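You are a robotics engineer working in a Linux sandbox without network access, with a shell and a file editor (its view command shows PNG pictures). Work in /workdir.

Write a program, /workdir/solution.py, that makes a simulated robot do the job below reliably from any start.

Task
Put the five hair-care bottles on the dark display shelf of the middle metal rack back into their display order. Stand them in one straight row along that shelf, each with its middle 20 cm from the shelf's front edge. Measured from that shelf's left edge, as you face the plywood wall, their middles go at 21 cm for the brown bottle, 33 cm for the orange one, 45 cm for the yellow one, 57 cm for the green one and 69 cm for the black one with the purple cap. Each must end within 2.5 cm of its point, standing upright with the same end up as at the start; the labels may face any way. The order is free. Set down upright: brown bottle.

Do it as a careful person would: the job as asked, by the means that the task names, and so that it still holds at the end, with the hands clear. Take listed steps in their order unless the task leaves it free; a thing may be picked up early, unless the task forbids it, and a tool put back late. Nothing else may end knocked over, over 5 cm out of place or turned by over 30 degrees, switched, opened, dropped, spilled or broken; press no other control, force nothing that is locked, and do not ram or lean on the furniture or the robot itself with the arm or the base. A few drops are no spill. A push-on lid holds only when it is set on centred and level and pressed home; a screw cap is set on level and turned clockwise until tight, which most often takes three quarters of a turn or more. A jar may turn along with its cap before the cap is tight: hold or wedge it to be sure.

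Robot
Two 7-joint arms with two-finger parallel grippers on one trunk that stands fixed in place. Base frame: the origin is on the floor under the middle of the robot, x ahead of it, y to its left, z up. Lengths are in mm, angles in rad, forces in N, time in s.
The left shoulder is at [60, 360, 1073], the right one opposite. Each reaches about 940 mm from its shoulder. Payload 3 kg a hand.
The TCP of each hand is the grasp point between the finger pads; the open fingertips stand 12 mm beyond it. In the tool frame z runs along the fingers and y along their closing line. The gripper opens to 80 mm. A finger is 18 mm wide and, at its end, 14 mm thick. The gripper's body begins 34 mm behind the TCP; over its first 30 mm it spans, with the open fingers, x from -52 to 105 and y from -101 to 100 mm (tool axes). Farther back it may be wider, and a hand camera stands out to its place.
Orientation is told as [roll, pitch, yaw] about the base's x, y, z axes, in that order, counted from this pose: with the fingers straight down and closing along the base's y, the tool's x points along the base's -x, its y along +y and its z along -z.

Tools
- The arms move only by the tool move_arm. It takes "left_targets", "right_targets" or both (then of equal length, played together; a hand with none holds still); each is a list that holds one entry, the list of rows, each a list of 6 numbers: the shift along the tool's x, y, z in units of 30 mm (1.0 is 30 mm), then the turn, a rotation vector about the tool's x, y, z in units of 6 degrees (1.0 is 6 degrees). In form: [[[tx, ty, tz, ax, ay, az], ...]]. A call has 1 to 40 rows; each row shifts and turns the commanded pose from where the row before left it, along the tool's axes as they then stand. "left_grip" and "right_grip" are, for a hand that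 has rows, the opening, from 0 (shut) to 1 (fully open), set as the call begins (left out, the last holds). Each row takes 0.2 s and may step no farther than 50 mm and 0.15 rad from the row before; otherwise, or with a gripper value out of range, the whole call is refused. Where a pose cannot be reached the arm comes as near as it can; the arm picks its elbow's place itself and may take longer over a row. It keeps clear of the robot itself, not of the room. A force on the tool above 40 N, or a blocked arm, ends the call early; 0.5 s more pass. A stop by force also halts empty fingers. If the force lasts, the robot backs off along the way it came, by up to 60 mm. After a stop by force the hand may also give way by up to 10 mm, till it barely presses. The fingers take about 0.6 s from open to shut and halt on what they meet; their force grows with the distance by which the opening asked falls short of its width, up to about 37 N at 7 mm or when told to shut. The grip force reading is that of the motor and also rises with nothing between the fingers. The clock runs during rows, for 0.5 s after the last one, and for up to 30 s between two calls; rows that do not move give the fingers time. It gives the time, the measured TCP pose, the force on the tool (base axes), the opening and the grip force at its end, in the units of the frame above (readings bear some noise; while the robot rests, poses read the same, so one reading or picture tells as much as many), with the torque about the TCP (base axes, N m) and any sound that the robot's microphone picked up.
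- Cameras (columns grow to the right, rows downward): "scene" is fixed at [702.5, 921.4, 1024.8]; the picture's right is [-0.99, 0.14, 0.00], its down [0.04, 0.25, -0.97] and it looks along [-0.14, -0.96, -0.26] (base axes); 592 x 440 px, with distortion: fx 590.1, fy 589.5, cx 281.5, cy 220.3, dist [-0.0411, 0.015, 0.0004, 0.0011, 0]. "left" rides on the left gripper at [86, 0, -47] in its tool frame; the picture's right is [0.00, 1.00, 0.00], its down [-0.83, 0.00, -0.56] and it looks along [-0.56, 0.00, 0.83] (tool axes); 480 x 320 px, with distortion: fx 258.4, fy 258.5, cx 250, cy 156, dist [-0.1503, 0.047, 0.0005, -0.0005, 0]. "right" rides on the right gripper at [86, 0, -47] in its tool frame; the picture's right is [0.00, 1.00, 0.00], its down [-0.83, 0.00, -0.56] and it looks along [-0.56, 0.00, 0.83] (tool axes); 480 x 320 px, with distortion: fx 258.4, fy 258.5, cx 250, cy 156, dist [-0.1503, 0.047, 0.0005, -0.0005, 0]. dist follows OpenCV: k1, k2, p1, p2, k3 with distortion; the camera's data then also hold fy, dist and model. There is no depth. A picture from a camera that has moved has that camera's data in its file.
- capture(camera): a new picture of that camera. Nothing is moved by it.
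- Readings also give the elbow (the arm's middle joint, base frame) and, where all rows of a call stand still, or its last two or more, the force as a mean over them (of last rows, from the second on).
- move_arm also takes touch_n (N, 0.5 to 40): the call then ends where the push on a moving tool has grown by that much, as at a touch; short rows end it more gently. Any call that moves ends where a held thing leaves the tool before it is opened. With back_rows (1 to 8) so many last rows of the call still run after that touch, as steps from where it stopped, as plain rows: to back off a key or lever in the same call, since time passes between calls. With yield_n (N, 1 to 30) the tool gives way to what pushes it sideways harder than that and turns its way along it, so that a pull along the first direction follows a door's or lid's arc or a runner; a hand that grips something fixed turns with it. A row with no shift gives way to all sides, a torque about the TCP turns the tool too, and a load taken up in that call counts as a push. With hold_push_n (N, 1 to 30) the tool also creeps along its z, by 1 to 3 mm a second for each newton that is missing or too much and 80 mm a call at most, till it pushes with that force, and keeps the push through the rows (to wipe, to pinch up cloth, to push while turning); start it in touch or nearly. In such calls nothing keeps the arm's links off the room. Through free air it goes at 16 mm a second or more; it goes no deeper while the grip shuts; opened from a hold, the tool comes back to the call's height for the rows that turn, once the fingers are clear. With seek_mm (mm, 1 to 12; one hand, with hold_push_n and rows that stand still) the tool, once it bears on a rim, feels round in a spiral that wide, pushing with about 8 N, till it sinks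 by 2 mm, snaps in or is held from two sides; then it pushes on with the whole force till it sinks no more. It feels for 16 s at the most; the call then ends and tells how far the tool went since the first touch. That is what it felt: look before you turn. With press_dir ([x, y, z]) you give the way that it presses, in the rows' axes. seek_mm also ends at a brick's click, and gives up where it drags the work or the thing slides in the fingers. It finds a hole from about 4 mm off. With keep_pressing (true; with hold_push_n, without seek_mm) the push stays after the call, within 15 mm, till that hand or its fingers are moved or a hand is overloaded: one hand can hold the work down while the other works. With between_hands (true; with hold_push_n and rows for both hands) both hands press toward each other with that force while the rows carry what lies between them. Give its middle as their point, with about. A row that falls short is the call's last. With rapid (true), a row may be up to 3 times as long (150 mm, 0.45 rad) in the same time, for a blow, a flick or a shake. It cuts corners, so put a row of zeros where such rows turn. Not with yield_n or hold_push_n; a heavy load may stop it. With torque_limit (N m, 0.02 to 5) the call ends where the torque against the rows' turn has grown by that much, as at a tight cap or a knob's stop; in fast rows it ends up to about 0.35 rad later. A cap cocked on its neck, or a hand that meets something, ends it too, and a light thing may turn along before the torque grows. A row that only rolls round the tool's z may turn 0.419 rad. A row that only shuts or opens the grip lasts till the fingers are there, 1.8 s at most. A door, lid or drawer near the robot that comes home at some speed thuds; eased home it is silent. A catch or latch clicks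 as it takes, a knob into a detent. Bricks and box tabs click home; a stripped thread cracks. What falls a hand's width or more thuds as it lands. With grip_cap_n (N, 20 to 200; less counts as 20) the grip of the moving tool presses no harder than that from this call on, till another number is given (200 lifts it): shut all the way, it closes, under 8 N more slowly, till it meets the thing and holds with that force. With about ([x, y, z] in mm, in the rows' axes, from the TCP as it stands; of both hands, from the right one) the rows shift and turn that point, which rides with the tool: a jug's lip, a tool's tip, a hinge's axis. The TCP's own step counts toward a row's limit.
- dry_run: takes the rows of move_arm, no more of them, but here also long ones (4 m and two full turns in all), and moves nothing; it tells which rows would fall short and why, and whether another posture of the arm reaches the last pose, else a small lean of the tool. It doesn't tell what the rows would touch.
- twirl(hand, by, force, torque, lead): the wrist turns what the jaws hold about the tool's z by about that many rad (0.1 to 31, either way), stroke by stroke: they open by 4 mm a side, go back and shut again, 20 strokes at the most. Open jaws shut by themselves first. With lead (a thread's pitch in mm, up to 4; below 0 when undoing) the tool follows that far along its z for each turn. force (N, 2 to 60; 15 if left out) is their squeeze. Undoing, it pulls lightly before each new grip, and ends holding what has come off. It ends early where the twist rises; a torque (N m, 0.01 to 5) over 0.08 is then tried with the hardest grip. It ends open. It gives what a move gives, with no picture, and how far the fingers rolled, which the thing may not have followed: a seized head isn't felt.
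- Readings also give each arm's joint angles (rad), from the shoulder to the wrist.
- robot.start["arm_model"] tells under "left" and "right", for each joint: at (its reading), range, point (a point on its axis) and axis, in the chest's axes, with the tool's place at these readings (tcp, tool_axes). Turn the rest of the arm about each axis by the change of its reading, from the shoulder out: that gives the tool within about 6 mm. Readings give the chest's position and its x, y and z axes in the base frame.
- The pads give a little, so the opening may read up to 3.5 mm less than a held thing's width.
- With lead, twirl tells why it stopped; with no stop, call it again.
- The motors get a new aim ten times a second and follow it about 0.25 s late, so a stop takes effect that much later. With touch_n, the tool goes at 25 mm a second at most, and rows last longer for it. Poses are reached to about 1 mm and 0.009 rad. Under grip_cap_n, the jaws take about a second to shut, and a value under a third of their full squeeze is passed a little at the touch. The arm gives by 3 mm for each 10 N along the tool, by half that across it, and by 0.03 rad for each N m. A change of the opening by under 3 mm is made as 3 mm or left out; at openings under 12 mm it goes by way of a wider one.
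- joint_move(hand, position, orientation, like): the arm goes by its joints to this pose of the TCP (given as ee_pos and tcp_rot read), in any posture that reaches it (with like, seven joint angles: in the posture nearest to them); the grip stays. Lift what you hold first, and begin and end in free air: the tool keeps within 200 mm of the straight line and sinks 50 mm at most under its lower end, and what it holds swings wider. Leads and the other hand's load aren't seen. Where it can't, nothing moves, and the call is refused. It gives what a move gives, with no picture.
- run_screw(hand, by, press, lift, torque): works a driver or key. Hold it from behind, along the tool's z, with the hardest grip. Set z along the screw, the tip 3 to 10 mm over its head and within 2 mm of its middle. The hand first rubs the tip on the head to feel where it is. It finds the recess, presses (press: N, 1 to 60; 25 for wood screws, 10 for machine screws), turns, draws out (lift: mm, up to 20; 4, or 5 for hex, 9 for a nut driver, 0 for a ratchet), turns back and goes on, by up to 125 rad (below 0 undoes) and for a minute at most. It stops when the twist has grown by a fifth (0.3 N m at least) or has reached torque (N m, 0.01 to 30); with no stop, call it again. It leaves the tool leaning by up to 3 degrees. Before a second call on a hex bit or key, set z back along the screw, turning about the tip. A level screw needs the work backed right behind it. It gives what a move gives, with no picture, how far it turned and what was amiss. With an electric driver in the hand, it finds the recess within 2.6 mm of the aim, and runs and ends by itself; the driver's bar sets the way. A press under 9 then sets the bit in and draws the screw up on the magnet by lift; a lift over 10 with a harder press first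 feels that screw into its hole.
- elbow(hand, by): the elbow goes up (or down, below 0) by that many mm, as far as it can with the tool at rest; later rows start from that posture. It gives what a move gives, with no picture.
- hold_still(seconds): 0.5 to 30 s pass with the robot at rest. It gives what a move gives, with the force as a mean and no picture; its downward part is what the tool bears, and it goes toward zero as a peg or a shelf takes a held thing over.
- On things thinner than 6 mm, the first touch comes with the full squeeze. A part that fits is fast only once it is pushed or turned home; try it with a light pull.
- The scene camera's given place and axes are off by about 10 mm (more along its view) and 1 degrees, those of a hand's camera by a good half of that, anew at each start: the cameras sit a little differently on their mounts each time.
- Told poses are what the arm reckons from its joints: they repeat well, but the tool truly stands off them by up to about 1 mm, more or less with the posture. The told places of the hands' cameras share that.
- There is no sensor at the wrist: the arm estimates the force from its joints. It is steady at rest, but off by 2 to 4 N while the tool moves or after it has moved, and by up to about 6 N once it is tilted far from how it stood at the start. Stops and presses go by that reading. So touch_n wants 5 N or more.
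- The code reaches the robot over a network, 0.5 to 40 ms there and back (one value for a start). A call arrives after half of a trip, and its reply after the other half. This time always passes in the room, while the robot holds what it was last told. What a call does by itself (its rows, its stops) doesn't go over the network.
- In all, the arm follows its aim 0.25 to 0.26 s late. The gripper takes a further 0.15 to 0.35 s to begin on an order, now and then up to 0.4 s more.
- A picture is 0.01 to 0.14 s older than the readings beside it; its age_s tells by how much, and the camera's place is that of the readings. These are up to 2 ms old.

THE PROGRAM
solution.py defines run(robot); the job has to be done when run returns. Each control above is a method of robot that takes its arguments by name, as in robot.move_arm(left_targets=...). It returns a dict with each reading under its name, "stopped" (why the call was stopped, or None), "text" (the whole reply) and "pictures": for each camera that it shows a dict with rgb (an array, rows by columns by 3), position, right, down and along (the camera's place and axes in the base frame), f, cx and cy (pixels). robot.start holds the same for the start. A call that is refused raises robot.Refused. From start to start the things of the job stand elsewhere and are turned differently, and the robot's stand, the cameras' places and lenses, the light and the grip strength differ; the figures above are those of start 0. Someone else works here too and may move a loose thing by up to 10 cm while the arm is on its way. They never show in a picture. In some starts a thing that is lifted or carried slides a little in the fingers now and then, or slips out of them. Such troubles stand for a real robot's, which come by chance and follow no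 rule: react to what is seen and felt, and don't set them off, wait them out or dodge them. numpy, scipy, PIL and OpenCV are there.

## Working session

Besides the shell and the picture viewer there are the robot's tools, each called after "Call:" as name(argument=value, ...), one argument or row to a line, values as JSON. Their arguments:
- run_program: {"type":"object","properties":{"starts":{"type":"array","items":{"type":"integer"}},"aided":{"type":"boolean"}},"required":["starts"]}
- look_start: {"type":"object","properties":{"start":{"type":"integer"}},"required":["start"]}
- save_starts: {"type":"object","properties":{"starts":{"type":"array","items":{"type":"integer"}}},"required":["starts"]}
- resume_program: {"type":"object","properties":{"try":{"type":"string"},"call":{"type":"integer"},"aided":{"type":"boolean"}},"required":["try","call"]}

Start 0 reads:
clock: 0.0
left_ee_pos: [528.5, 289.7, 901.6]
left_tcp_rot: [0.0, -0.002, 0.0]
left_ft_force: [0.0, 0.0, 0.0]
left_torque: [0.0, 0.0, 0.0]
left_opening: 80.0
left_grip_force: 0.0
left_joint angles: [0.086, 0.07, 0.063, 2.485, -0.007, 0.585, 0.155]
left_elbow: [163.0, 346.1, 1383.0]
right_ee_pos: [491.8, -207.0, 885.3]
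right_tcp_rot: [0.0, 0.0, 0.0]
right_ft_force: [0.0, 0.0, 0.0]
right_torque: [0.0, 0.0, 0.0]
right_opening: 80.0
right_grip_force: 0.0
right_joint angles: [0.923, 0.086, -0.571, 2.539, 0.093, 0.531, 0.274]
right_elbow: [154.0, -309.9, 1382.0]
chest position: [0.0, -0.1, 1072.9]
chest axes: [[1.0, 0.0, 0.0], [0.0, 1.0, 0.0], [0.0, 0.0, 1.0]]
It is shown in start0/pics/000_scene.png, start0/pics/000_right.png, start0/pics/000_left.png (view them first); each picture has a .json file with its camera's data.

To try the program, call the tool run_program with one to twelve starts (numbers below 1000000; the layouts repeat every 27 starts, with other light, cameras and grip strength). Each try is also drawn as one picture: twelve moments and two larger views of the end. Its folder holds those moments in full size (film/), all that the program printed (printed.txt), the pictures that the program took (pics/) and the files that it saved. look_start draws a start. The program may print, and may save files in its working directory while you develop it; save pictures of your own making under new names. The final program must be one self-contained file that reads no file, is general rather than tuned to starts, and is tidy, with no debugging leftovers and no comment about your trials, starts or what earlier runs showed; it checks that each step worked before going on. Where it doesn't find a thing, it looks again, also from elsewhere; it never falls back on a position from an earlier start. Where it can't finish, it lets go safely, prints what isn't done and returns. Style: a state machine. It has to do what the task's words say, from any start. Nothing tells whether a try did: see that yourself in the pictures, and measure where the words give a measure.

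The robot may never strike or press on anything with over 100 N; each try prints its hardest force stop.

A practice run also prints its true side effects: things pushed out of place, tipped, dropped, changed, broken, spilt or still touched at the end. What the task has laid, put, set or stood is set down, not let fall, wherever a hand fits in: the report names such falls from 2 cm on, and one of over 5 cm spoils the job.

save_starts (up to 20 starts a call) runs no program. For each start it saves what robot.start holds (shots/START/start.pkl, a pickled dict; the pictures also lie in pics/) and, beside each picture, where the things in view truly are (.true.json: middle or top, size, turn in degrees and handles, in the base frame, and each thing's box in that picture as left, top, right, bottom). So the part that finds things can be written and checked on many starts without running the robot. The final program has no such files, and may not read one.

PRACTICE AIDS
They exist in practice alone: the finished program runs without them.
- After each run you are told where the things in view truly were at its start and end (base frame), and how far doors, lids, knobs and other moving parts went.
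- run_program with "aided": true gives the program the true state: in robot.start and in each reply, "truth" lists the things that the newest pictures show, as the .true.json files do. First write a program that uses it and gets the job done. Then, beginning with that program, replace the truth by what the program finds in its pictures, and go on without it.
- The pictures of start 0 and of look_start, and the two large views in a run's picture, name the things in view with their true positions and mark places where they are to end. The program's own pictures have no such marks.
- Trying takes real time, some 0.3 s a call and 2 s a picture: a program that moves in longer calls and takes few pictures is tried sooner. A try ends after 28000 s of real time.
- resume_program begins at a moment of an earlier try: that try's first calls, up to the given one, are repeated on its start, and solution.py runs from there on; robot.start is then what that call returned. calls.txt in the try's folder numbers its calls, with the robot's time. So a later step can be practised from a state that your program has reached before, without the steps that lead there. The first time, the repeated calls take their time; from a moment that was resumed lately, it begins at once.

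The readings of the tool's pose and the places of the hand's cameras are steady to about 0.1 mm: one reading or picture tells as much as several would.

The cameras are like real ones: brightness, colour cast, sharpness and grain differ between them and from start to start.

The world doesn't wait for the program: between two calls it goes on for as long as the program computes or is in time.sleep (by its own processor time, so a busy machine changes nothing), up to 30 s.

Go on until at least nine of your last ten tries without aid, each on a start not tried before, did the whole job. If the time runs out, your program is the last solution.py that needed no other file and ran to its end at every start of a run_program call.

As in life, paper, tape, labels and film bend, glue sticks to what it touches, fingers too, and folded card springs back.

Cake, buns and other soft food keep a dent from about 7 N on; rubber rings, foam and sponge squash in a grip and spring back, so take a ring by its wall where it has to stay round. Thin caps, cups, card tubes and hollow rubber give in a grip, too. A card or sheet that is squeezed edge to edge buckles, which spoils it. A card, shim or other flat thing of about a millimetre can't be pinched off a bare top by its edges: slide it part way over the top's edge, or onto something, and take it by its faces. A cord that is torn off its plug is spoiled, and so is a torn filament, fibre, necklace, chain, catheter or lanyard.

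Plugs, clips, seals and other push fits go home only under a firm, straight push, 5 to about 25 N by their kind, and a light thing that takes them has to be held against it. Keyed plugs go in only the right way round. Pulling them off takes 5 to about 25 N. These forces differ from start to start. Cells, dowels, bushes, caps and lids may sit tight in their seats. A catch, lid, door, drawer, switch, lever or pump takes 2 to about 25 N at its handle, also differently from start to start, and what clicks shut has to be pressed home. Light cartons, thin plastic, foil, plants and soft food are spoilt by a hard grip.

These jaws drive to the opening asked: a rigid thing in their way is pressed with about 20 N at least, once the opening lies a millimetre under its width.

```bash
cd /workdir && ls -laR . | head -50 && cat start0/pics/*.json && nproc && python3 -V && python3 -c "import cv2, numpy, scipy; print(cv2.__version__, numpy.__version__, scipy.__version__)"
```

```text
.:
total 16
drwxr-xr-x  4 agent agent 4096 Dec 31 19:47 .
drwxr-xr-x 22 root  root  4096 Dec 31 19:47 ..
drwxr-xr-x  2 agent agent 4096 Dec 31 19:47 pics
drwxr-xr-x  3 agent agent 4096 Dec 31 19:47 start0

./pics:
total 8
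drwxr-xr-x 2 agent agent 4096 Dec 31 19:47 .
drwxr-xr-x 4 agent agent 4096 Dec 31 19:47 ..

./start0:
total 12
drwxr-xr-x 3 agent agent 4096 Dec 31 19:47 .
drwxr-xr-x 4 agent agent 4096 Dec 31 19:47 ..
drwxr-xr-x 2 agent agent 4096 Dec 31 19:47 pics

./start0/pics:
total 740
drwxr-xr-x 2 agent agent   4096 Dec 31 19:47 .
drwxr-xr-x 3 agent agent   4096 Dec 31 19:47 ..
-rw-r--r-- 1 agent agent    269 Jan  1  1970 000_left.json
-rw-r--r-- 1 agent agent 184338 Jan  1  1970 000_left.png
-rw-r--r-- 1 agent agent    270 Jan  1  1970 000_right.json
-rw-r--r-- 1 agent agent 220348 Jan  1  1970 000_right.png
-rw-r--r-- 1 agent agent    273 Jan  1  1970 000_scene.json
-rw-r--r-- 1 agent agent 324135 Jan  1  1970 000_scene.png
{"position": [443.3, 290.9, 947.7], "right": [-0.001, 1.0, 0.0011], "down": [0.8266, 0.0002, 0.5628], "along": [0.5628, 0.0015, -0.8266], "f": 258.4, "cx": 250.0, "cy": 156.0, "fy": 258.5, "dist": [-0.1503, 0.047, 0.0005, -0.0005, 0], "model": "radial", "age_s": 0.114}{"position": [406.2, -206.7, 931.4], "right": [-0.0007, 1.0, 0.0016], "down": [0.8271, -0.0003, 0.562], "along": [0.562, 0.0018, -0.8271], "f": 258.4, "cx": 250.0, "cy": 156.0, "fy": 258.5, "dist": [-0.1503, 0.047, 0.0005, -0.0005, 0], "model": "radial", "age_s": 0.092}{"position": [702.5, 921.4, 1024.8], "right": [-0.9899, 0.1421, 0.0], "down": [0.0363, 0.2527, -0.9669], "along": [-0.1374, -0.9571, -0.2553], "f": 590.1, "cx": 281.5, "cy": 220.3, "fy": 589.5, "dist": [-0.0411, 0.015, 0.0004, 0.0011, 0], "model": "radial", "age_s": 0.112}2
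Python 3.13.15
4.12.0 2.3.5 1.16.1
```

View /workdir/start0/pics/000_scene.png

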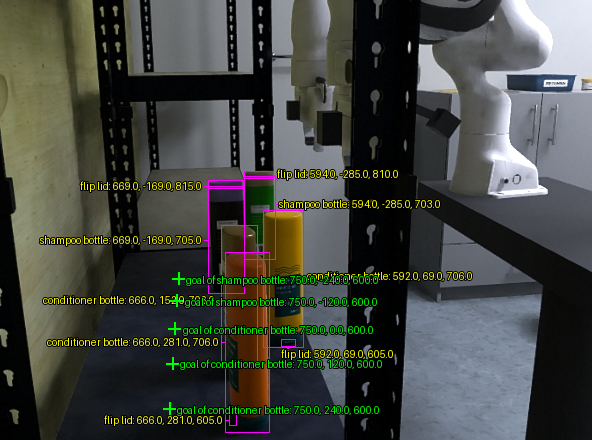

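View /workdir/start0/pics/000_right.png

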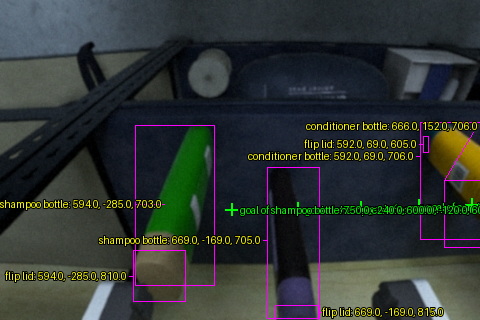

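View /workdir/start0/pics/000_left.png

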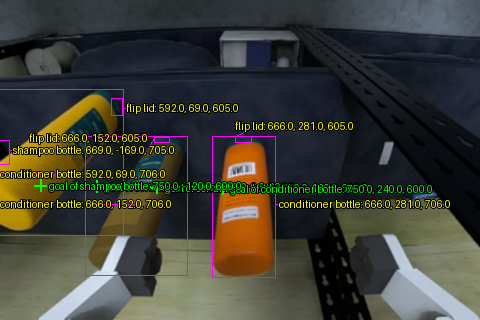

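Call:
save_starts(
  starts=[0,1,2,3,4,5,6,7,8,9,10,11,12,13,14,15,16,17,18,19],
)

```text
shots/0: start.pkl, pics/000_scene.true.json, pics/000_right.true.json, pics/000_left.true.json
shots/1: start.pkl, pics/000_scene.true.json, pics/000_right.true.json, pics/000_left.true.json
shots/2: start.pkl, pics/000_scene.true.json, pics/000_right.true.json, pics/000_left.true.json
shots/3: start.pkl, pics/000_scene.true.json, pics/000_right.true.json, pics/000_left.true.json
shots/4: start.pkl, pics/000_scene.true.json, pics/000_right.true.json, pics/000_left.true.json
shots/5: start.pkl, pics/000_scene.true.json, pics/000_right.true.json, pics/000_left.true.json
shots/6: start.pkl, pics/000_scene.true.json, pics/000_right.true.json, pics/000_left.true.json
shots/7: start.pkl, pics/000_scene.true.json, pics/000_right.true.json, pics/000_left.true.json
shots/8: start.pkl, pics/000_scene.true.json, pics/000_right.true.json, pics/000_left.true.json
shots/9: start.pkl, pics/000_scene.true.json, pics/000_right.true.json, pics/000_left.true.json
shots/10: start.pkl, pics/000_scene.true.json, pics/000_right.true.json, pics/000_left.true.json
shots/11: start.pkl, pics/000_scene.true.json, pics/000_right.true.json, pics/000_left.true.json
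shots/12: start.pkl, pics/000_scene.true.json, pics/000_right.true.json, pics/000_left.true.json
shots/13: start.pkl, pics/000_scene.true.json, pics/000_right.true.json, pics/000_left.true.json
shots/14: start.pkl, pics/000_scene.true.json, pics/000_right.true.json, pics/000_left.true.json
shots/15: start.pkl, pics/000_scene.true.json, pics/000_right.true.json, pics/000_left.true.json
shots/16: start.pkl, pics/000_scene.true.json, pics/000_right.true.json, pics/000_left.true.json
shots/17: start.pkl, pics/000_scene.true.json, pics/000_right.true.json, pics/000_left.true.json
shots/18: start.pkl, pics/000_scene.true.json, pics/000_right.true.json, pics/000_left.true.json
shots/19: start.pkl, pics/000_scene.true.json, pics/000_right.true.json, pics/000_left.true.json
```

Call:
look_start(
  start=1,
)

```text
clock: 0.0
left_ee_pos: [576.7, 296.5, 938.8]
left_tcp_rot: [0.0, 0.0, -0.002]
left_ft_force: [0.0, 0.0, 0.0]
left_torque: [0.0, 0.0, 0.0]
left_opening: 80.1
left_grip_force: 0.1
left_joint angles: [0.096, 0.108, 0.026, 2.309, -0.003, 0.726, 0.124]
left_elbow: [175.0, 347.0, 1378.1]
right_ee_pos: [566.8, -184.7, 941.5]
right_tcp_rot: [0.0, -0.002, -0.002]
right_ft_force: [0.0, 0.0, 0.0]
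right_torque: [0.0, 0.0, 0.0]
right_opening: 80.1
right_grip_force: 0.1
right_joint angles: [0.262, 0.143, 0.072, 2.251, -0.016, 0.745, 0.346]
right_elbow: [180.9, -321.9, 1374.0]
chest position: [-0.0, 0.1, 1072.8]
chest axes: [[1.0, -0.0002, 0.0], [0.0002, 1.0, 0.0], [0.0, 0.0, 1.0]]
pictures: runs/002_start1/pics/000_scene.png, runs/002_start1/pics/000_right.png, runs/002_start1/pics/000_left.png
```

```bash
cd /workdir && ls shots/0 shots/0/pics && cat shots/0/pics/000_scene.true.json && echo && cat shots/1/pics/000_scene.true.json && python3 -c "
import pickle
s=pickle.load(open('shots/0/start.pkl','rb'))
for k,v in s.items():
    if k=='pictures':
        for c,p in v.items(): print(c,{a:(b if a!='rgb' else b.shape) for a,b in p.items()})
    else: print(k,':',v)
"
```

```text
shots/0:
pics
start.pkl

shots/0/pics:
000_left.json
000_left.png
000_left.true.json
000_right.json
000_right.png
000_right.true.json
000_scene.json
000_scene.png
000_scene.true.json
{"time_s": 0.0, "things": [{"name": "conditioner bottle", "centre": [592.0, 69.0, 706.0], "size": [62.0, 44.0, 213.0], "yaw": -168.0, "tilt": 0, "foot_top_z": [600.0, 813.0], "box": [263, 210, 303, 347]}, {"name": "middle rack display shelf", "top": [728.0, 0.0, 600.0], "size": [815.0, 327.0], "yaw": -90.0}, {"name": "conditioner bottle", "centre": [666.0, 281.0, 706.0], "size": [62.0, 44.0, 213.0], "yaw": 102.0, "tilt": 0, "foot_top_z": [600.0, 813.0], "box": [225, 252, 269, 432]}, {"name": "conditioner bottle", "centre": [666.0, 152.0, 706.0], "size": [62.0, 44.0, 213.0], "yaw": -77.0, "tilt": 0, "foot_top_z": [600.0, 813.0], "box": [221, 225, 257, 367]}, {"name": "shampoo bottle", "centre": [594.0, -285.0, 703.0], "size": [63.0, 36.0, 206.0], "yaw": 0.0, "tilt": 0, "foot_top_z": [600.0, 806.0], "box": [244,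 176, 275, 259]}, {"name": "shampoo bottle", "centre": [669.0, -169.0, 705.0], "size": [67.0, 38.0, 211.0], "yaw": 0.0, "tilt": 0, "foot_top_z": [600.0, 811.0], "box": [208, 186, 244, 293]}, {"name": "flip lid", "centre": [594.0, -285.0, 810.0], "handles": [[594.0, -305.0, 807.0]], "moves": "turns", "axis": [-1.0, 0.0, 0.0], "pivot": [594.0, -267.0, 806.0], "now": -0.0, "shut_open": [0.0, 165.0], "box": [244, 171, 273, 178]}, {"name": "flip lid", "centre": [669.0, -169.0, 815.0], "handles": [[669.0, -189.0, 812.0]], "moves": "turns", "axis": [-1.0, 0.0, 0.0], "pivot": [669.0, -151.0, 811.0], "now": -0.0, "shut_open": [0.0, 165.0], "box": [208, 180, 243, 188]}, {"name": "flip lid", "centre": [666.0, 281.0, 605.0], "handles": [[689.0, 286.0, 608.0]], "moves": "turns", "axis": [-0.21, 0.98, 0.0], "pivot": [644.0, 276.0, 609.0], "now": 0.0, "shut_open": [0.0, 165.0], "box": [229, 412, 236, 425]}, {"name": "flip lid", "centre": [666.0, 152.0, 605.0], "handles": [[643.0, 147.0, 608.0]], "moves": "turns", "axis": [0.23, -0.97, 0.0], "pivot": [688.0, 157.0, 609.0], "now": 0.0, "shut_open": [0.0, 165.0]}, {"name": "flip lid", "centre": [592.0, 69.0, 605.0], "handles": [[587.0, 92.0, 608.0]], "moves": "turns", "axis": [-0.98, -0.2, 0.0], "pivot": [597.0, 47.0, 609.0], "now": 0.0, "shut_open": [0.0, 165.0], "box": [281, 339, 295, 346]}]}
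{"time_s": 0.0, "things": [{"name": "conditioner bottle", "centre": [625.0, 84.0, 706.0], "size": [62.0, 44.0, 213.0], "yaw": -66.0, "tilt": 0, "foot_top_z": [600.0, 813.0], "box": [181, 210, 211, 300]}, {"name": "middle rack display shelf", "top": [728.0, -1.0, 600.0], "size": [815.0, 327.0], "yaw": -90.0}, {"name": "conditioner bottle", "centre": [716.0, 331.0, 706.0], "size": [62.0, 44.0, 213.0], "yaw": 50.0, "tilt": 0, "foot_top_z": [600.0, 813.0], "box": [155, 182, 172, 197]}, {"name": "conditioner bottle", "centre": [648.0, 226.0, 706.0], "size": [62.0, 44.0, 213.0], "yaw": 136.0, "tilt": 0, "foot_top_z": [600.0, 813.0], "box": [153, 195, 182, 279]}, {"name": "shampoo bottle", "centre": [586.0, -225.0, 703.0], "size": [63.0, 36.0, 206.0], "yaw": 0.0, "tilt": 0, "foot_top_z": [600.0, 806.0], "box": [263, 256, 293, 356]}, {"name": "shampoo bottle", "centre": [585.0, -135.0, 705.0], "size": [67.0, 38.0, 211.0], "yaw": 0.0, "tilt": 0, "foot_top_z": [600.0, 811.0], "box": [231, 241, 262, 341]}, {"name": "flip lid", "centre": [585.0, -135.0, 815.0], "handles": [[585.0, -156.0, 812.0]], "moves": "turns", "axis": [-1.0, 0.0, 0.0], "pivot": [585.0, -117.0, 811.0], "now": -0.0, "shut_open": [0.0, 165.0], "box": [231, 234, 260, 249]}, {"name": "flip lid", "centre": [586.0, -225.0, 810.0], "handles": [[586.0, -245.0, 807.0]], "moves": "turns", "axis": [-1.0, 0.0, 0.0], "pivot": [586.0, -208.0, 806.0], "now": -0.0, "shut_open": [0.0, 165.0], "box": [263, 248, 292, 263]}, {"name": "flip lid", "centre": [648.0, 226.0, 605.0], "handles": [[665.0, 243.0, 608.0]], "moves": "turns", "axis": [-0.72, 0.7, 0.0], "pivot": [633.0, 210.0, 609.0], "now": 0.0, "shut_open": [0.0, 165.0], "box": [164, 275, 175, 279]}, {"name": "flip lid", "centre": [625.0, 84.0, 605.0], "handles": [[603.0, 74.0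, 608.0]], "moves": "turns", "axis": [0.4, -0.92, 0.0], "pivot": [645.0, 93.0, 609.0], "now": 0.0, "shut_open": [0.0, 165.0], "box": [189, 295, 199, 300]}]}stopped : None
text : clock: 0.0
left_ee_pos: [528.5, 289.7, 901.6]
left_tcp_rot: [0.0, -0.002, 0.0]
left_ft_force: [0.0, 0.0, 0.0]
left_torque: [0.0, 0.0, 0.0]
left_opening: 80.0
left_grip_force: 0.0
left_joint angles: [0.086, 0.07, 0.063, 2.485, -0.007, 0.585, 0.155]
left_elbow: [163.0, 346.1, 1383.0]
right_ee_pos: [491.8, -207.0, 885.3]
right_tcp_rot: [0.0, 0.0, 0.0]
right_ft_force: [0.0, 0.0, 0.0]
right_torque: [0.0, 0.0, 0.0]
right_opening: 80.0
right_grip_force: 0.0
right_joint angles: [0.923, 0.086, -0.571, 2.539, 0.093, 0.531, 0.274]
right_elbow: [154.0, -309.9, 1382.0]
chest position: [0.0, -0.1, 1072.9]
chest axes: [[1.0, 0.0, 0.0], [0.0, 1.0, 0.0], [0.0, 0.0, 1.0]]
clock : 0.0
left_ee_pos : [528.5, 289.7, 901.6]
left_tcp_rot : [0.0, -0.002, 0.0]
left_ft_force : [0.0, 0.0, 0.0]
left_torque : [0.0, 0.0, 0.0]
left_opening : 80.0
left_grip_force : 0.0
left_joint angles : [0.086, 0.07, 0.063, 2.485, -0.007, 0.585, 0.155]
left_elbow : [163.0, 346.1, 1383.0]
right_ee_pos : [491.8, -207.0, 885.3]
right_tcp_rot : [0.0, 0.0, 0.0]
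right_ft_force : [0.0, 0.0, 0.0]
right_torque : [0.0, 0.0, 0.0]
right_opening : 80.0
right_grip_force : 0.0
right_joint angles : [0.923, 0.086, -0.571, 2.539, 0.093, 0.531, 0.274]
right_elbow : [154.0, -309.9, 1382.0]
chest position : [0.0, -0.1, 1072.9]
chest axes : [[1.0, 0.0, 0.0], [0.0, 1.0, 0.0], [0.0, 0.0, 1.0]]
scene {'position': array([ 702.5,  921.4, 1024.8]), 'right': array([-0.9899,  0.1421,  0.    ]), 'down': array([ 0.0363,  0.2527, -0.9669]), 'along': array([-0.1374, -0.9571, -0.2553]), 'f': 590.1, 'cx': 281.5, 'cy': 220.3, 'fy': 589.5, 'dist': array([-0.0411,  0.015 ,  0.0004,  0.0011,  0.    ]), 'model': 'radial', 'age_s': 0.112, 'rgb': (440, 592, 3)}
right {'position': array([ 406.2, -206.7,  931.4]), 'right': array([-7.0e-04,  1.0e+00,  1.6e-03]), 'down': array([ 8.271e-01, -3.000e-04,  5.620e-01]), 'along': array([ 0.562 ,  0.0018, -0.8271]), 'f': 258.4, 'cx': 250.0, 'cy': 156.0, 'fy': 258.5, 'dist': array([-0.1503,  0.047 ,  0.0005, -0.0005,  0.    ]), 'model': 'radial', 'age_s': 0.092, 'rgb': (320, 480, 3)}
left {'position': array([443.3, 290.9, 947.7]), 'right': array([-0.001 ,  1.    ,  0.0011]), 'down': array([8.266e-01, 2.000e-04, 5.628e-01]), 'along': array([ 0.5628,  0.0015, -0.8266]), 'f': 258.4, 'cx': 250.0, 'cy': 156.0, 'fy': 258.5, 'dist': array([-0.1503,  0.047 ,  0.0005, -0.0005,  0.    ]), 'model': 'radial', 'age_s': 0.114, 'rgb': (320, 480, 3)}
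arm_model : {'left': {'at': [0.08552, 0.06946, 0.06266, 2.48552, -0.0075, 0.58538, 0.15464], 'range': [[-2.86234, 2.86234], [-1.72788, 1.72788], [-2.86234, 2.86234], [0.10472, 3.03687], [-2.86234, 2.86234], [-0.57596, 3.12414], [-3.64774, 2.07694]], 'point': [[60.0, 360.0, 0.0], [60.0, 360.0, 0.0], [81.8, 358.1, 315.2], [163.2, 346.0, 309.5], [441.3, 303.3, 35.4], [441.3, 303.3, 35.4], [528.4, 289.7, -71.5]], 'axis': [[0.0, 0.0, -1.0], [0.0853, 0.9964, 0.0], [-0.0691, 0.0059, -0.9976], [0.1475, 0.9891, -0.0044], [-0.547, 0.0852, 0.8328], [0.1536, 0.9881, -0.0002], [-0.0013, 0.0004, 1.0]], 'slides': [False, False, False, False, False, False, False], 'tcp': [528.5, 289.7, -171.5], 'tool_axes': [[-1.0, -0.0004, -0.0013], [-0.0004, 1.0, -0.0004], [0.0013, -0.0004, -1.0]]}, 'right': {'at': [0.92293, 0.08604, -0.5709, 2.54015, 0.09198, 0.53006, 0.27471], 'range': [[-2.86234, 2.86234], [-1.72788, 1.72788], [-2.86234, 2.86234], [0.10472, 3.03687], [-2.86234, 2.86234], [-0.57596, 3.12414], [-3.64774, 2.07694]], 'point': [[60.0, -360.0, 0.0], [60.0, -360.0, 0.0], [76.4, -338.3, 314.8], [153.7, -310.1, 308.9], [406.9, -230.9, 19.3], [406.9, -230.9, 19.3], [491.7, -207.0, -87.6]], 'axis': [[0.0, 0.0, 1.0], [-0.7974, 0.6035, 0.0], [0.0519, 0.0685, 0.9963], [-0.3461, 0.9371, -0.0464], [0.4873, 0.1372, -0.8624], [-0.271, 0.9626, 0.0], [0.0007, 0.0002, -1.0]], 'slides': [False, False, False, False, False, False, False], 'tcp': [491.8, -207.0, -187.6], 'tool_axes': [[-1.0, 0.0002, -0.0007], [0.0002, 1.0, 0.0002], [0.0007, 0.0002, -1.0]]}}
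```

Call:
save_starts(
  starts=[20,21,22,23,24,25,26,27,28,29],
)

```text
shots/20: start.pkl, pics/000_scene.true.json, pics/000_right.true.json, pics/000_left.true.json
shots/21: start.pkl, pics/000_scene.true.json, pics/000_right.true.json, pics/000_left.true.json
shots/22: start.pkl, pics/000_scene.true.json, pics/000_right.true.json, pics/000_left.true.json
shots/23: start.pkl, pics/000_scene.true.json, pics/000_right.true.json, pics/000_left.true.json
shots/24: start.pkl, pics/000_scene.true.json, pics/000_right.true.json, pics/000_left.true.json
shots/25: start.pkl, pics/000_scene.true.json, pics/000_right.true.json, pics/000_left.true.json
shots/26: start.pkl, pics/000_scene.true.json, pics/000_right.true.json, pics/000_left.true.json
shots/27: start.pkl, pics/000_scene.true.json, pics/000_right.true.json, pics/000_left.true.json
shots/28: start.pkl, pics/000_scene.true.json, pics/000_right.true.json, pics/000_left.true.json
shots/29: start.pkl, pics/000_scene.true.json, pics/000_right.true.json, pics/000_left.true.json
```

View /workdir/runs/002_start1/pics/000_scene.png

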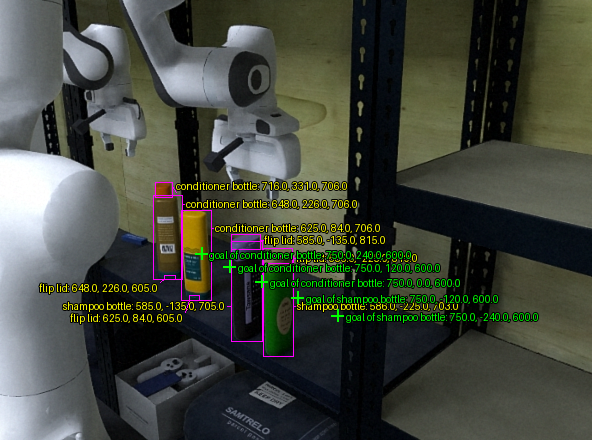

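```bash
cd /workdir && cat > tab.py <<'E'
import pickle, json, numpy as np
for s in range(30):
    st=pickle.load(open(f'shots/{s}/start.pkl','rb'))
    th={}
    for c in ('scene','left','right'):
        for t in json.load(open(f'shots/{s}/pics/000_{c}.true.json'))['things']:
            if 'lid' in t['name']: continue
            key=(t['name'],tuple(t.get('centre',t.get('top'))))
            th[key]=t
    print(s,'L',st['left_ee_pos'],st['left_tcp_rot'],'R',st['right_ee_pos'],st['right_tcp_rot'],'cam',st['pictures']['scene']['position'],st['pictures']['scene']['rgb'].shape,st['pictures']['left']['rgb'].shape, st['pictures']['left']['f'], st['chest position'])
    print('    ',' | '.join(f"{k[0][:4]} {k[1]} {t['yaw']} {t['size'] if 'shelf' in k[0] else t['size'][2]}" for k,t in th.items()).replace('.0',''))
E
python3 tab.py
cat > sheet.py <<'E'
import pickle, numpy as np, cv2
for name,rng in (('a',range(0,12)),('b',range(12,24)),):
    ims=[]
    for s in rng:
        st=pickle.load(open(f'shots/{s}/start.pkl','rb'))
        im=cv2.resize(st['pictures']['scene']['rgb'],(500,372))
        im=im.copy();cv2.putText(im,str(s),(5,25),0,0.9,(255,255,0),2)
        ims.append(im)
    g=np.vstack([np.hstack(ims[i:i+4]) for i in range(0,12,4)])
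    cv2.imwrite(f'pics/sheet_{name}.png',g[...,::-1])
E
python3 sheet.py
```

```text
0 L [528.5, 289.7, 901.6] [0.0, -0.002, 0.0] R [491.8, -207.0, 885.3] [0.0, 0.0, 0.0] cam [ 702.5  921.4 1024.8] (440, 592, 3) (320, 480, 3) 258.4 [0.0, -0.1, 1072.9]
     cond (592, 69, 706) -168 213 | midd (728, 0, 600) -90 [815, 327] | cond (666, 281, 706) 102 213 | cond (666, 152, 706) -77 213 | sham (594, -285, 703) 0 206 | sham (669, -169, 705) 0 211
1 L [576.7, 296.5, 938.8] [0.0, 0.0, -0.002] R [566.8, -184.7, 941.5] [0.0, -0.002, -0.002] cam [-155.1 -945.7 1258.2] (440, 592, 3) (320, 480, 3) 258.4 [-0.0, 0.1, 1072.8]
     cond (625, 84, 706) -66 213 | midd (728, -1, 600) -90 [815, 327] | cond (716, 331, 706) 50 213 | cond (648, 226, 706) 136 213 | sham (586, -225, 703) 0 206 | sham (585, -135, 705) 0 211
2 L [521.0, 269.4, 895.6] [0.0, 0.0, -0.002] R [625.2, -219.1, 852.2] [0.0, 0.0, 0.0] cam [-197.1  986.7 1083.1] (440, 592, 3) (320, 480, 3) 258.4 [0.2, -0.2, 1072.9]
     cond (579, -80, 706) 156 213 | midd (728, -1, 600) -90 [815, 327] | cond (670, 296, 706) -85 213 | cond (606, 78, 706) 77 213 | sham (682, -237, 703) 0 206 | sham (583, -195, 705) 0 211
3 L [554.6, 203.7, 921.4] [0.0, 0.0, 0.0] R [607.0, -217.6, 918.7] [0.0, 0.0, 0.0] cam [597.1 932.7 977.6] (440, 592, 3) (320, 480, 3) 258.4 [0.1, 0.0, 1073.0]
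     cond (630, -32, 706) -18 213 | midd (728, -1, 600) -90 [815, 327] | cond (781, 255, 706) -121 213 | cond (605, 189, 706) -142 213 | sham (673, -270, 703) 0 206 | sham (576, -157, 705) 0 211
4 L [543.4, 239.0, 904.4] [0.0, 0.0, 0.0] R [588.6, -234.5, 843.5] [0.0, 0.0, 0.0] cam [ 54.9 716.5 986.5] (440, 592, 3) (320, 480, 3) 258.4 [-0.2, 0.1, 1073.0]
     cond (656, 15, 706) 76 213 | midd (728, 0, 600) -90 [815, 327] | cond (795, 234, 706) 142 213 | cond (634, 167, 706) -134 213 | sham (670, -264, 703) 0 206 | sham (647, -130, 705) 0 211
5 L [507.3, 235.3, 871.9] [0.0, 0.0, 0.0] R [656.1, -234.1, 900.9] [0.0, 0.0, 0.0] cam [ -630.6 -1362.9  1994.1] (440, 592, 3) (320, 480, 3) 258.4 [-0.0, -0.1, 1073.0]
     cond (673, -23, 706) -2 213 | midd (728, 0, 600) -90 [815, 327] | cond (757, 266, 706) 86 213 | cond (656, 123, 706) 151 213 | sham (586, -175, 703) 0 206 | sham (595, -81, 705) 0 211
6 L [660.0, 213.9, 941.5] [0.0, 0.0, 0.0] R [487.0, -270.6, 939.2] [0.0, 0.002, 0.0] cam [ 714.9 1252.  1097.8] (440, 592, 3) (320, 480, 3) 258.4 [0.0, -0.1, 1073.1]
     cond (578, -73, 706) -28 213 | midd (678, -1, 600) -90 [815, 327] | cond (576, 277, 706) 150 213 | cond (614, 112, 706) 176 213 | sham (578, -219, 703) 0 206 | sham (610, -144, 705) 0 211
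7 L [556.9, 171.6, 870.1] [0.0, -0.002, -0.001] R [491.4, -181.4, 874.8] [-0.002, 0.002, 0.0] cam [  93.2 1139.2 1160.8] (440, 592, 3) (320, 480, 3) 258.4 [-0.2, 0.3, 1073.1]
     cond (586, -11, 706) 125 213 | midd (728, 0, 600) -90 [815, 327] | cond (776, 233, 706) -112 213 | cond (585, 81, 706) 157 213 | sham (587, -233, 703) 0 206 | sham (652, -148, 705) 0 211
8 L [632.0, 261.9, 923.9] [0.0, -0.002, 0.0] R [483.2, -221.3, 889.8] [0.0, -0.002, 0.0] cam [ 771.5 -639.  1424.3] (440, 592, 3) (320, 480, 3) 258.4 [-0.1, -0.0, 1073.0]
     cond (688, -5, 706) -82 213 | midd (779, 50, 600) -90 [815, 327] | cond (682, 290, 706) -1 213 | cond (727, 169, 706) 98 213 | sham (739, -242, 703) 0 206 | sham (731, -151, 705) 0 211
9 L [528.4, 184.1, 908.9] [0.0, 0.0, 0.0] R [507.9, -219.1, 930.0] [-0.002, -0.002, 0.003] cam [ 893.4  884.4 1062. ] (440, 592, 3) (320, 480, 3) 258.4 [0.1, -0.0, 1073.0]
     cond (758, 85, 706) 173 213 | midd (779, 0, 600) -90 [815, 327] | cond (883, 221, 706) -60 213 | cond (654, 186, 706) 148 213 | sham (705, -197, 703) 0 206 | sham (690, -109, 705) 0 211
10 L [557.6, 226.9, 940.9] [0.0, 0.0, -0.001] R [544.0, -217.0, 903.5] [0.0, -0.002, -0.002] cam [ 182.3  567.5 1226.9] (440, 592, 3) (320, 480, 3) 258.4 [0.0, 0.0, 1073.0]
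     cond (681, -46, 706) -96 213 | midd (728, -51, 600) -90 [815, 327] | cond (583, 232, 706) 171 213 | cond (608, 12, 706) 62 213 | sham (595, -292, 703) 0 206 | sham (628, -189, 705) 0 211
11 L [660.7, 222.8, 851.6] [0.0, 0.0, 0.0] R [607.0, -263.7, 872.1] [0.0, 0.0, 0.0] cam [ 817.8  907.4 1049.4] (440, 592, 3) (320, 480, 3) 258.4 [-0.1, -0.0, 1072.9]
     cond (729, 63, 706) -48 213 | midd (779, 0, 600) -90 [815, 327] | cond (635, 334, 706) 108 213 | cond (644, 147, 706) 24 213 | sham (668, -236, 703) 0 206 | sham (715, -166, 705) 0 211
12 L [572.5, 195.9, 863.4] [0.0, 0.0, 0.0] R [627.4, -243.3, 858.1] [0.0, 0.0, 0.0] cam [  -42.9 -1043.9  1216.9] (440, 592, 3) (320, 480, 3) 258.4 [0.1, 0.1, 1073.0]
     cond (638, 21, 706) 97 213 | cond (687, 194, 706) 138 213 | cond (588, 131, 706) 103 213 | sham (602, -217, 703) 0 206 | sham (590, -160, 705) 0 211
13 L [519.2, 245.6, 859.8] [0.0, 0.0, 0.0] R [529.6, -280.2, 894.0] [0.0, 0.0, 0.0] cam [714.  939.9 946.9] (440, 592, 3) (320, 480, 3) 258.4 [0.1, -0.0, 1072.9]
     cond (668, 0, 706) -124 213 | midd (728, -1, 600) -90 [815, 327] | cond (581, 289, 706) -93 213 | cond (644, 101, 706) 74 213 | sham (704, -261, 703) 0 206 | sham (633, -150, 705) 0 211
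14 L [576.9, 272.5, 888.7] [0.0, 0.0, -0.002] R [565.4, -247.6, 887.8] [0.0, 0.0, 0.0] cam [ 643.8 -686.4 1438.2] (440, 592, 3) (320, 480, 3) 258.4 [-0.0, -0.1, 1072.7]
     cond (665, -11, 706) 15 213 | midd (728, -1, 600) -90 [815, 327] | cond (640, 271, 706) -91 213 | cond (617, 81, 706) -116 213 | sham (702, -254, 703) 0 206 | sham (631, -76, 705) 0 211
15 L [572.6, 301.2, 842.8] [0.0, -0.002, 0.001] R [587.7, -129.9, 916.5] [-0.002, 0.001, 0.0] cam [-126.7 1019.1 1170.7] (440, 592, 3) (320, 480, 3) 258.4 [0.0, -0.1, 1072.9]
     cond (636, 113, 706) -46 213 | midd (728, 50, 600) -90 [815, 327] | cond (840, 356, 706) 7 213 | cond (648, 220, 706) -91 213 | sham (669, -238, 703) 0 206 | sham (650, -46, 705) 0 211
16 L [507.9, 149.8, 940.8] [0.0, 0.0, 0.0] R [610.6, -271.8, 854.6] [0.0, 0.0, 0.0] cam [ 550.8  873.9 1153.3] (440, 592, 3) (320, 480, 3) 258.4 [0.0, 0.2, 1073.1]
     cond (639, -65, 706) 142 213 | midd (678, 0, 600) -90 [815, 327] | cond (566, 190, 706) -127 213 | cond (582, 91, 706) -177 213 | sham (616, -308, 703) 0 206 | sham (533, -166, 705) 0 211
17 L [569.3, 229.9, 849.9] [0.0, 0.0, 0.0] R [507.3, -191.1, 941.7] [0.0, 0.0, 0.0] cam [ 628.9 -727.3 1392.1] (440, 592, 3) (320, 480, 3) 258.4 [0.1, -0.0, 1073.3]
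     cond (642, -1, 706) 140 213 | midd (728, 0, 600) -90 [815, 327] | cond (825, 225, 706) 157 213 | cond (619, 185, 706) -170 213 | sham (697, -257, 703) 0 206 | sham (586, -141, 705) 0 211
18 L [487.2, 217.0, 865.1] [0.002, 0.002, -0.002] R [503.8, -167.6, 859.6] [0.0, 0.002, 0.0] cam [ 716.2  898.7 1103.8] (440, 592, 3) (320, 480, 3) 258.4 [-0.1, 0.2, 1073.1]
     cond (576, 74, 706) -95 213 | midd (728, 0, 600) -90 [815, 327] | cond (697, 306, 706) -111 213 | cond (626, 169, 706) -35 213 | sham (599, -202, 703) 0 206 | sham (649, -113, 705) 0 211
19 L [582.7, 273.3, 852.1] [0.0, 0.0, 0.0] R [626.1, -223.1, 868.8] [0.0, 0.0, 0.0] cam [ 671.2 1042.1  944.4] (440, 592, 3) (320, 480, 3) 258.4 [-0.0, -0.1, 1073.0]
     cond (588, 69, 706) -47 213 | midd (728, 100, 600) -90 [815, 327] | cond (762, 366, 706) -41 213 | cond (612, 164, 706) 134 213 | sham (649, -262, 703) 0 206 | sham (691, -84, 705) 0 211
20 L [642.0, 249.7, 874.0] [0.0, 0.0, 0.0] R [489.6, -271.8, 854.7] [0.0, 0.0, 0.0] cam [ 833.9  881.2 1090.2] (440, 592, 3) (320, 480, 3) 258.4 [-0.2, -0.0, 1073.0]
     cond (637, -15, 706) -57 213 | midd (728, 0, 600) -90 [815, 327] | cond (579, 186, 706) 8 213 | cond (655, 75, 706) -41 213 | sham (671, -320, 703) 0 206 | sham (622, -207, 705) 0 211
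21 L [494.7, 244.5, 900.3] [0.0, 0.0, 0.0] R [495.6, -170.3, 900.1] [0.0, 0.0, 0.0] cam [ 12.7 719.4 954.5] (440, 592, 3) (320, 480, 3) 258.4 [-0.0, -0.1, 1073.0]
     cond (595, -75, 706) 17 213 | midd (728, 0, 600) -90 [815, 327] | cond (738, 224, 706) -80 213 | cond (664, 109, 706) -93 213 | sham (598, -301, 703) 0 206 | sham (664, -148, 705) 0 211
22 L [608.3, 229.9, 857.1] [0.0, 0.0, 0.0] R [514.6, -178.5, 921.2] [0.0, 0.0, 0.002] cam [ 246.2  820.9 1125.3] (440, 592, 3) (320, 480, 3) 258.4 [-0.1, 0.1, 1073.0]
     cond (623, 32, 706) 47 213 | midd (728, -1, 600) -90 [815, 327] | cond (766, 295, 706) 17 213 | cond (580, 186, 706) -135 213 | sham (575, -263, 703) 0 206 | sham (588, -77, 705) 0 211
23 L [489.4, 206.7, 919.2] [0.0, 0.0, 0.0] R [618.2, -213.5, 912.6] [0.0, 0.0, 0.0] cam [ -291.6 -1422.   1091.6] (440, 592, 3) (320, 480, 3) 258.4 [-0.0, -0.0, 1073.2]
     cond (653, 28, 706) 46 213 | midd (728, -1, 600) -90 [815, 327] | cond (577, 334, 706) 0 213 | cond (637, 217, 706) -50 213 | sham (612, -239, 703) 0 206 | sham (622, -90, 705) 0 211
24 L [460.9, 259.9, 895.6] [0.0, 0.0, 0.0] R [636.1, -194.1, 871.8] [0.0, 0.0, 0.0] cam [ 697.3  939.8 1117.2] (440, 592, 3) (320, 480, 3) 258.4 [-0.0, -0.0, 1073.1]
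     cond (524, 11, 706) 80 213 | midd (679, 49, 600) -90 [815, 327] | cond (603, 220, 706) -86 213 | cond (617, 124, 706) -42 213 | sham (561, -252, 703) 0 206 | sham (600, -30, 705) 0 211
25 L [633.9, 230.2, 846.8] [0.0, -0.002, -0.002] R [549.4, -178.8, 924.7] [0.0, 0.0, 0.0] cam [ 108.8  589.8 1326. ] (440, 592, 3) (320, 480, 3) 258.4 [0.1, 0.2, 1073.0]
     cond (608, 90, 706) 15 213 | midd (728, -1, 600) -90 [815, 327] | cond (792, 237, 706) 161 213 | cond (603, 201, 706) -82 213 | sham (642, -233, 703) 0 206 | sham (580, -79, 705) 0 211
26 L [540.0, 281.5, 891.2] [0.0, 0.002, -0.002] R [654.8, -216.9, 909.4] [0.0, 0.0, 0.0] cam [ 726.8  940.  1085.1] (440, 592, 3) (320, 480, 3) 258.4 [0.1, 0.0, 1073.1]
     cond (704, 4, 706) 0 213 | midd (779, 49, 600) -90 [815, 327] | cond (843, 310, 706) 85 213 | cond (716, 124, 706) 151 213 | sham (775, -158, 703) 0 206 | sham (638, -54, 705) 0 211
27 L [541.7, 205.1, 881.6] [0.0, 0.0, 0.0] R [510.2, -230.6, 841.4] [0.0, 0.0, 0.0] cam [ -67.3 -655.5  921.3] (440, 592, 3) (320, 480, 3) 258.4 [0.0, 0.0, 1073.1]
     cond (592, 69, 706) -168 213 | midd (728, 0, 600) -90 [815, 327] | cond (666, 281, 706) 102 213 | cond (666, 152, 706) -77 213 | sham (594, -285, 703) 0 206 | sham (669, -169, 705) 0 211
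28 L [529.3, 218.9, 891.3] [0.0, 0.002, 0.005] R [583.2, -280.4, 851.3] [0.0, 0.0, 0.0] cam [738.6 935.7 947.8] (440, 592, 3) (320, 480, 3) 258.4 [-0.0, 0.1, 1073.1]
     cond (625, 84, 706) -66 213 | cond (716, 331, 706) 50 213 | cond (648, 226, 706) 136 213 | sham (586, -225, 703) 0 206 | sham (585, -135, 705) 0 211
29 L [630.8, 284.2, 845.0] [0.0, -0.002, 0.0] R [535.3, -284.6, 930.5] [0.0, 0.0, 0.0] cam [ 80.2 776.9 975.2] (440, 592, 3) (320, 480, 3) 258.4 [0.1, -0.0, 1073.0]
     cond (579, -80, 706) 156 213 | midd (728, -1, 600) -90 [815, 327] | cond (670, 296, 706) -85 213 | cond (606, 78, 706) 77 213 | sham (682, -237, 703) 0 206 | sham (583, -195, 705) 0 211
```

View /workdir/pics/sheet_a.png

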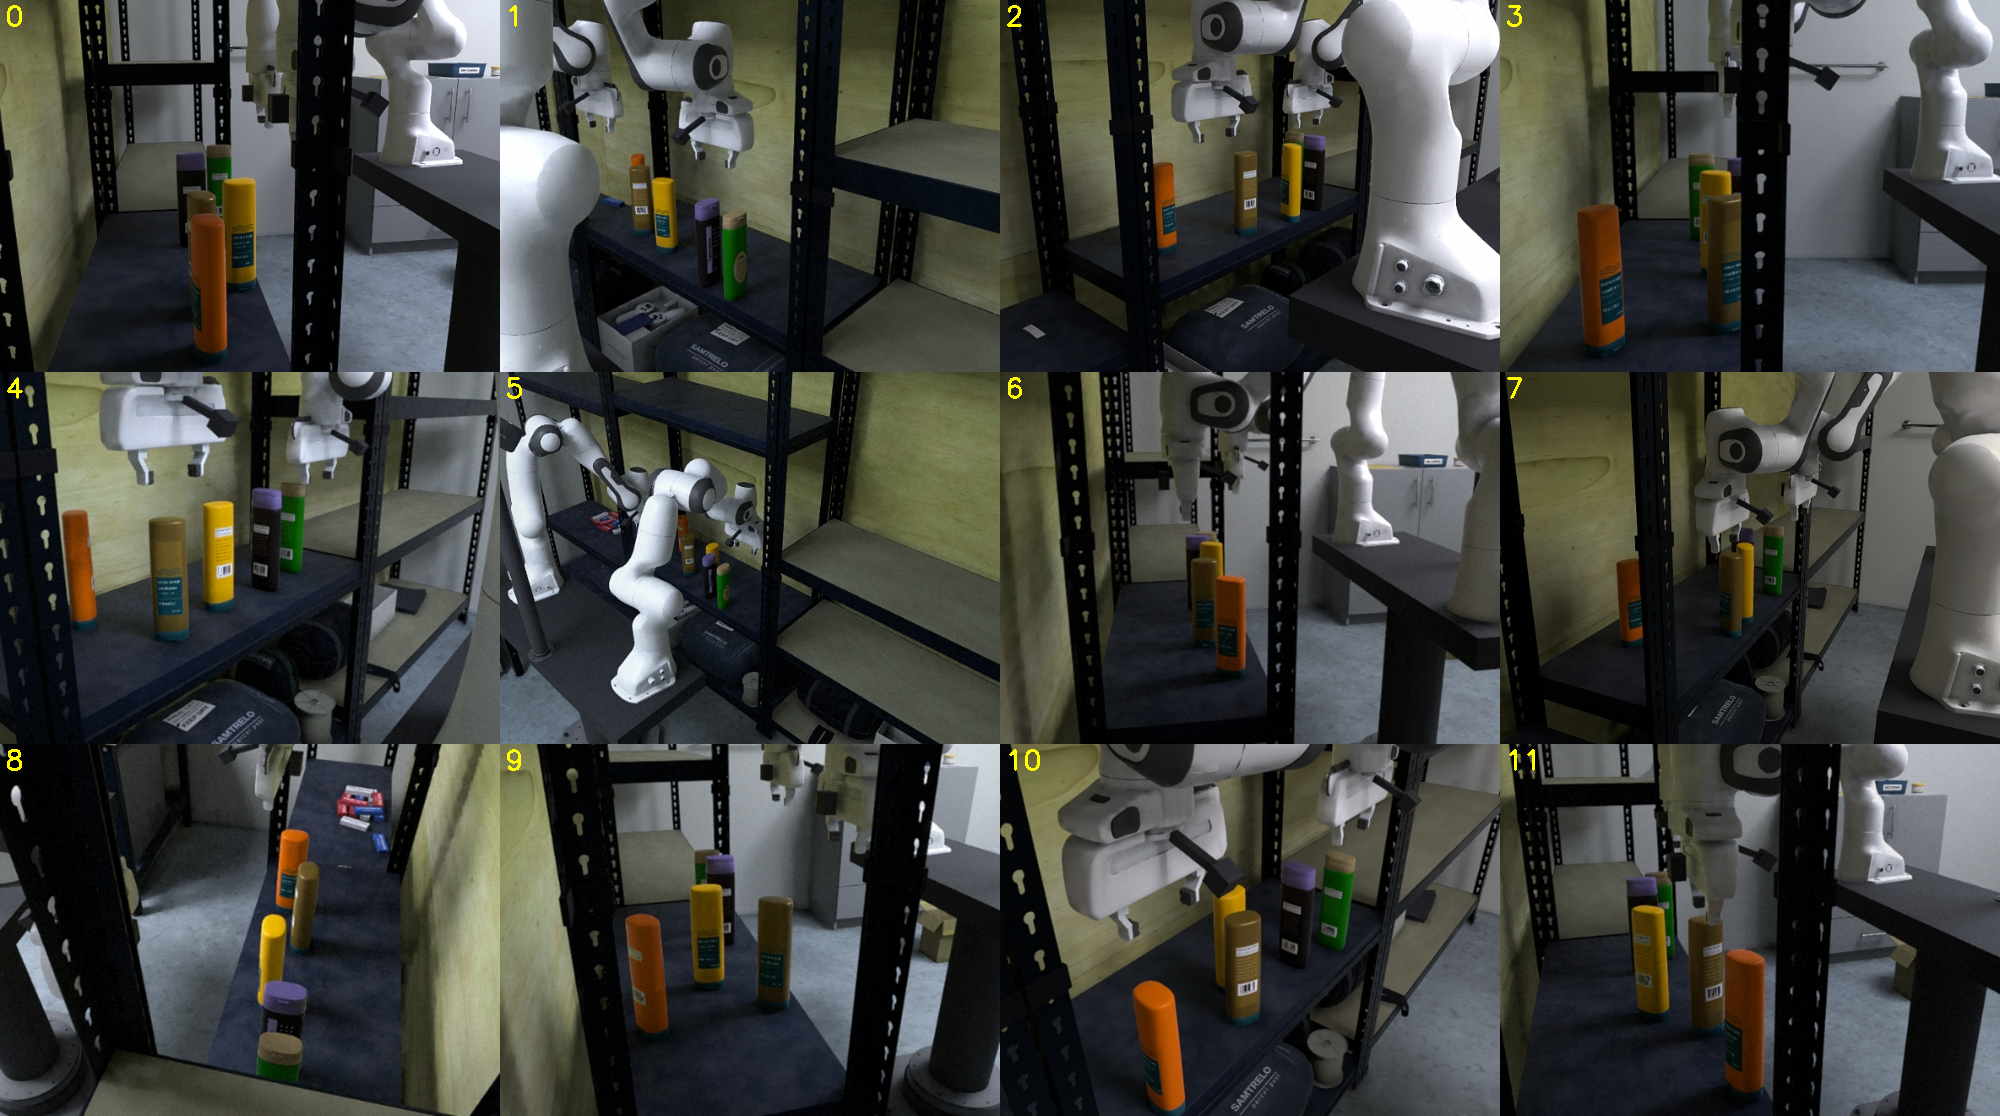

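```bash
cd /workdir && cat > sheet2.py <<'E'
import pickle, numpy as np, cv2, sys
ims=[]
for s in map(int,sys.argv[1:]):
    st=pickle.load(open(f'shots/{s}/start.pkl','rb'))
    for c in ('left','right'):
        im=st['pictures'][c]['rgb'][::-1,::-1].copy()
        cv2.putText(im,f'{s}{c[0]}',(5,25),0,0.8,(255,255,0),2)
        ims.append(im)
g=np.vstack([np.hstack(ims[i:i+4]) for i in range(0,len(ims),4)])
cv2.imwrite(f'pics/sheet_h.png',g[...,::-1])
E
python3 sheet2.py 0 1 2 3 6 8 9 15
```

```text
(no output)
```

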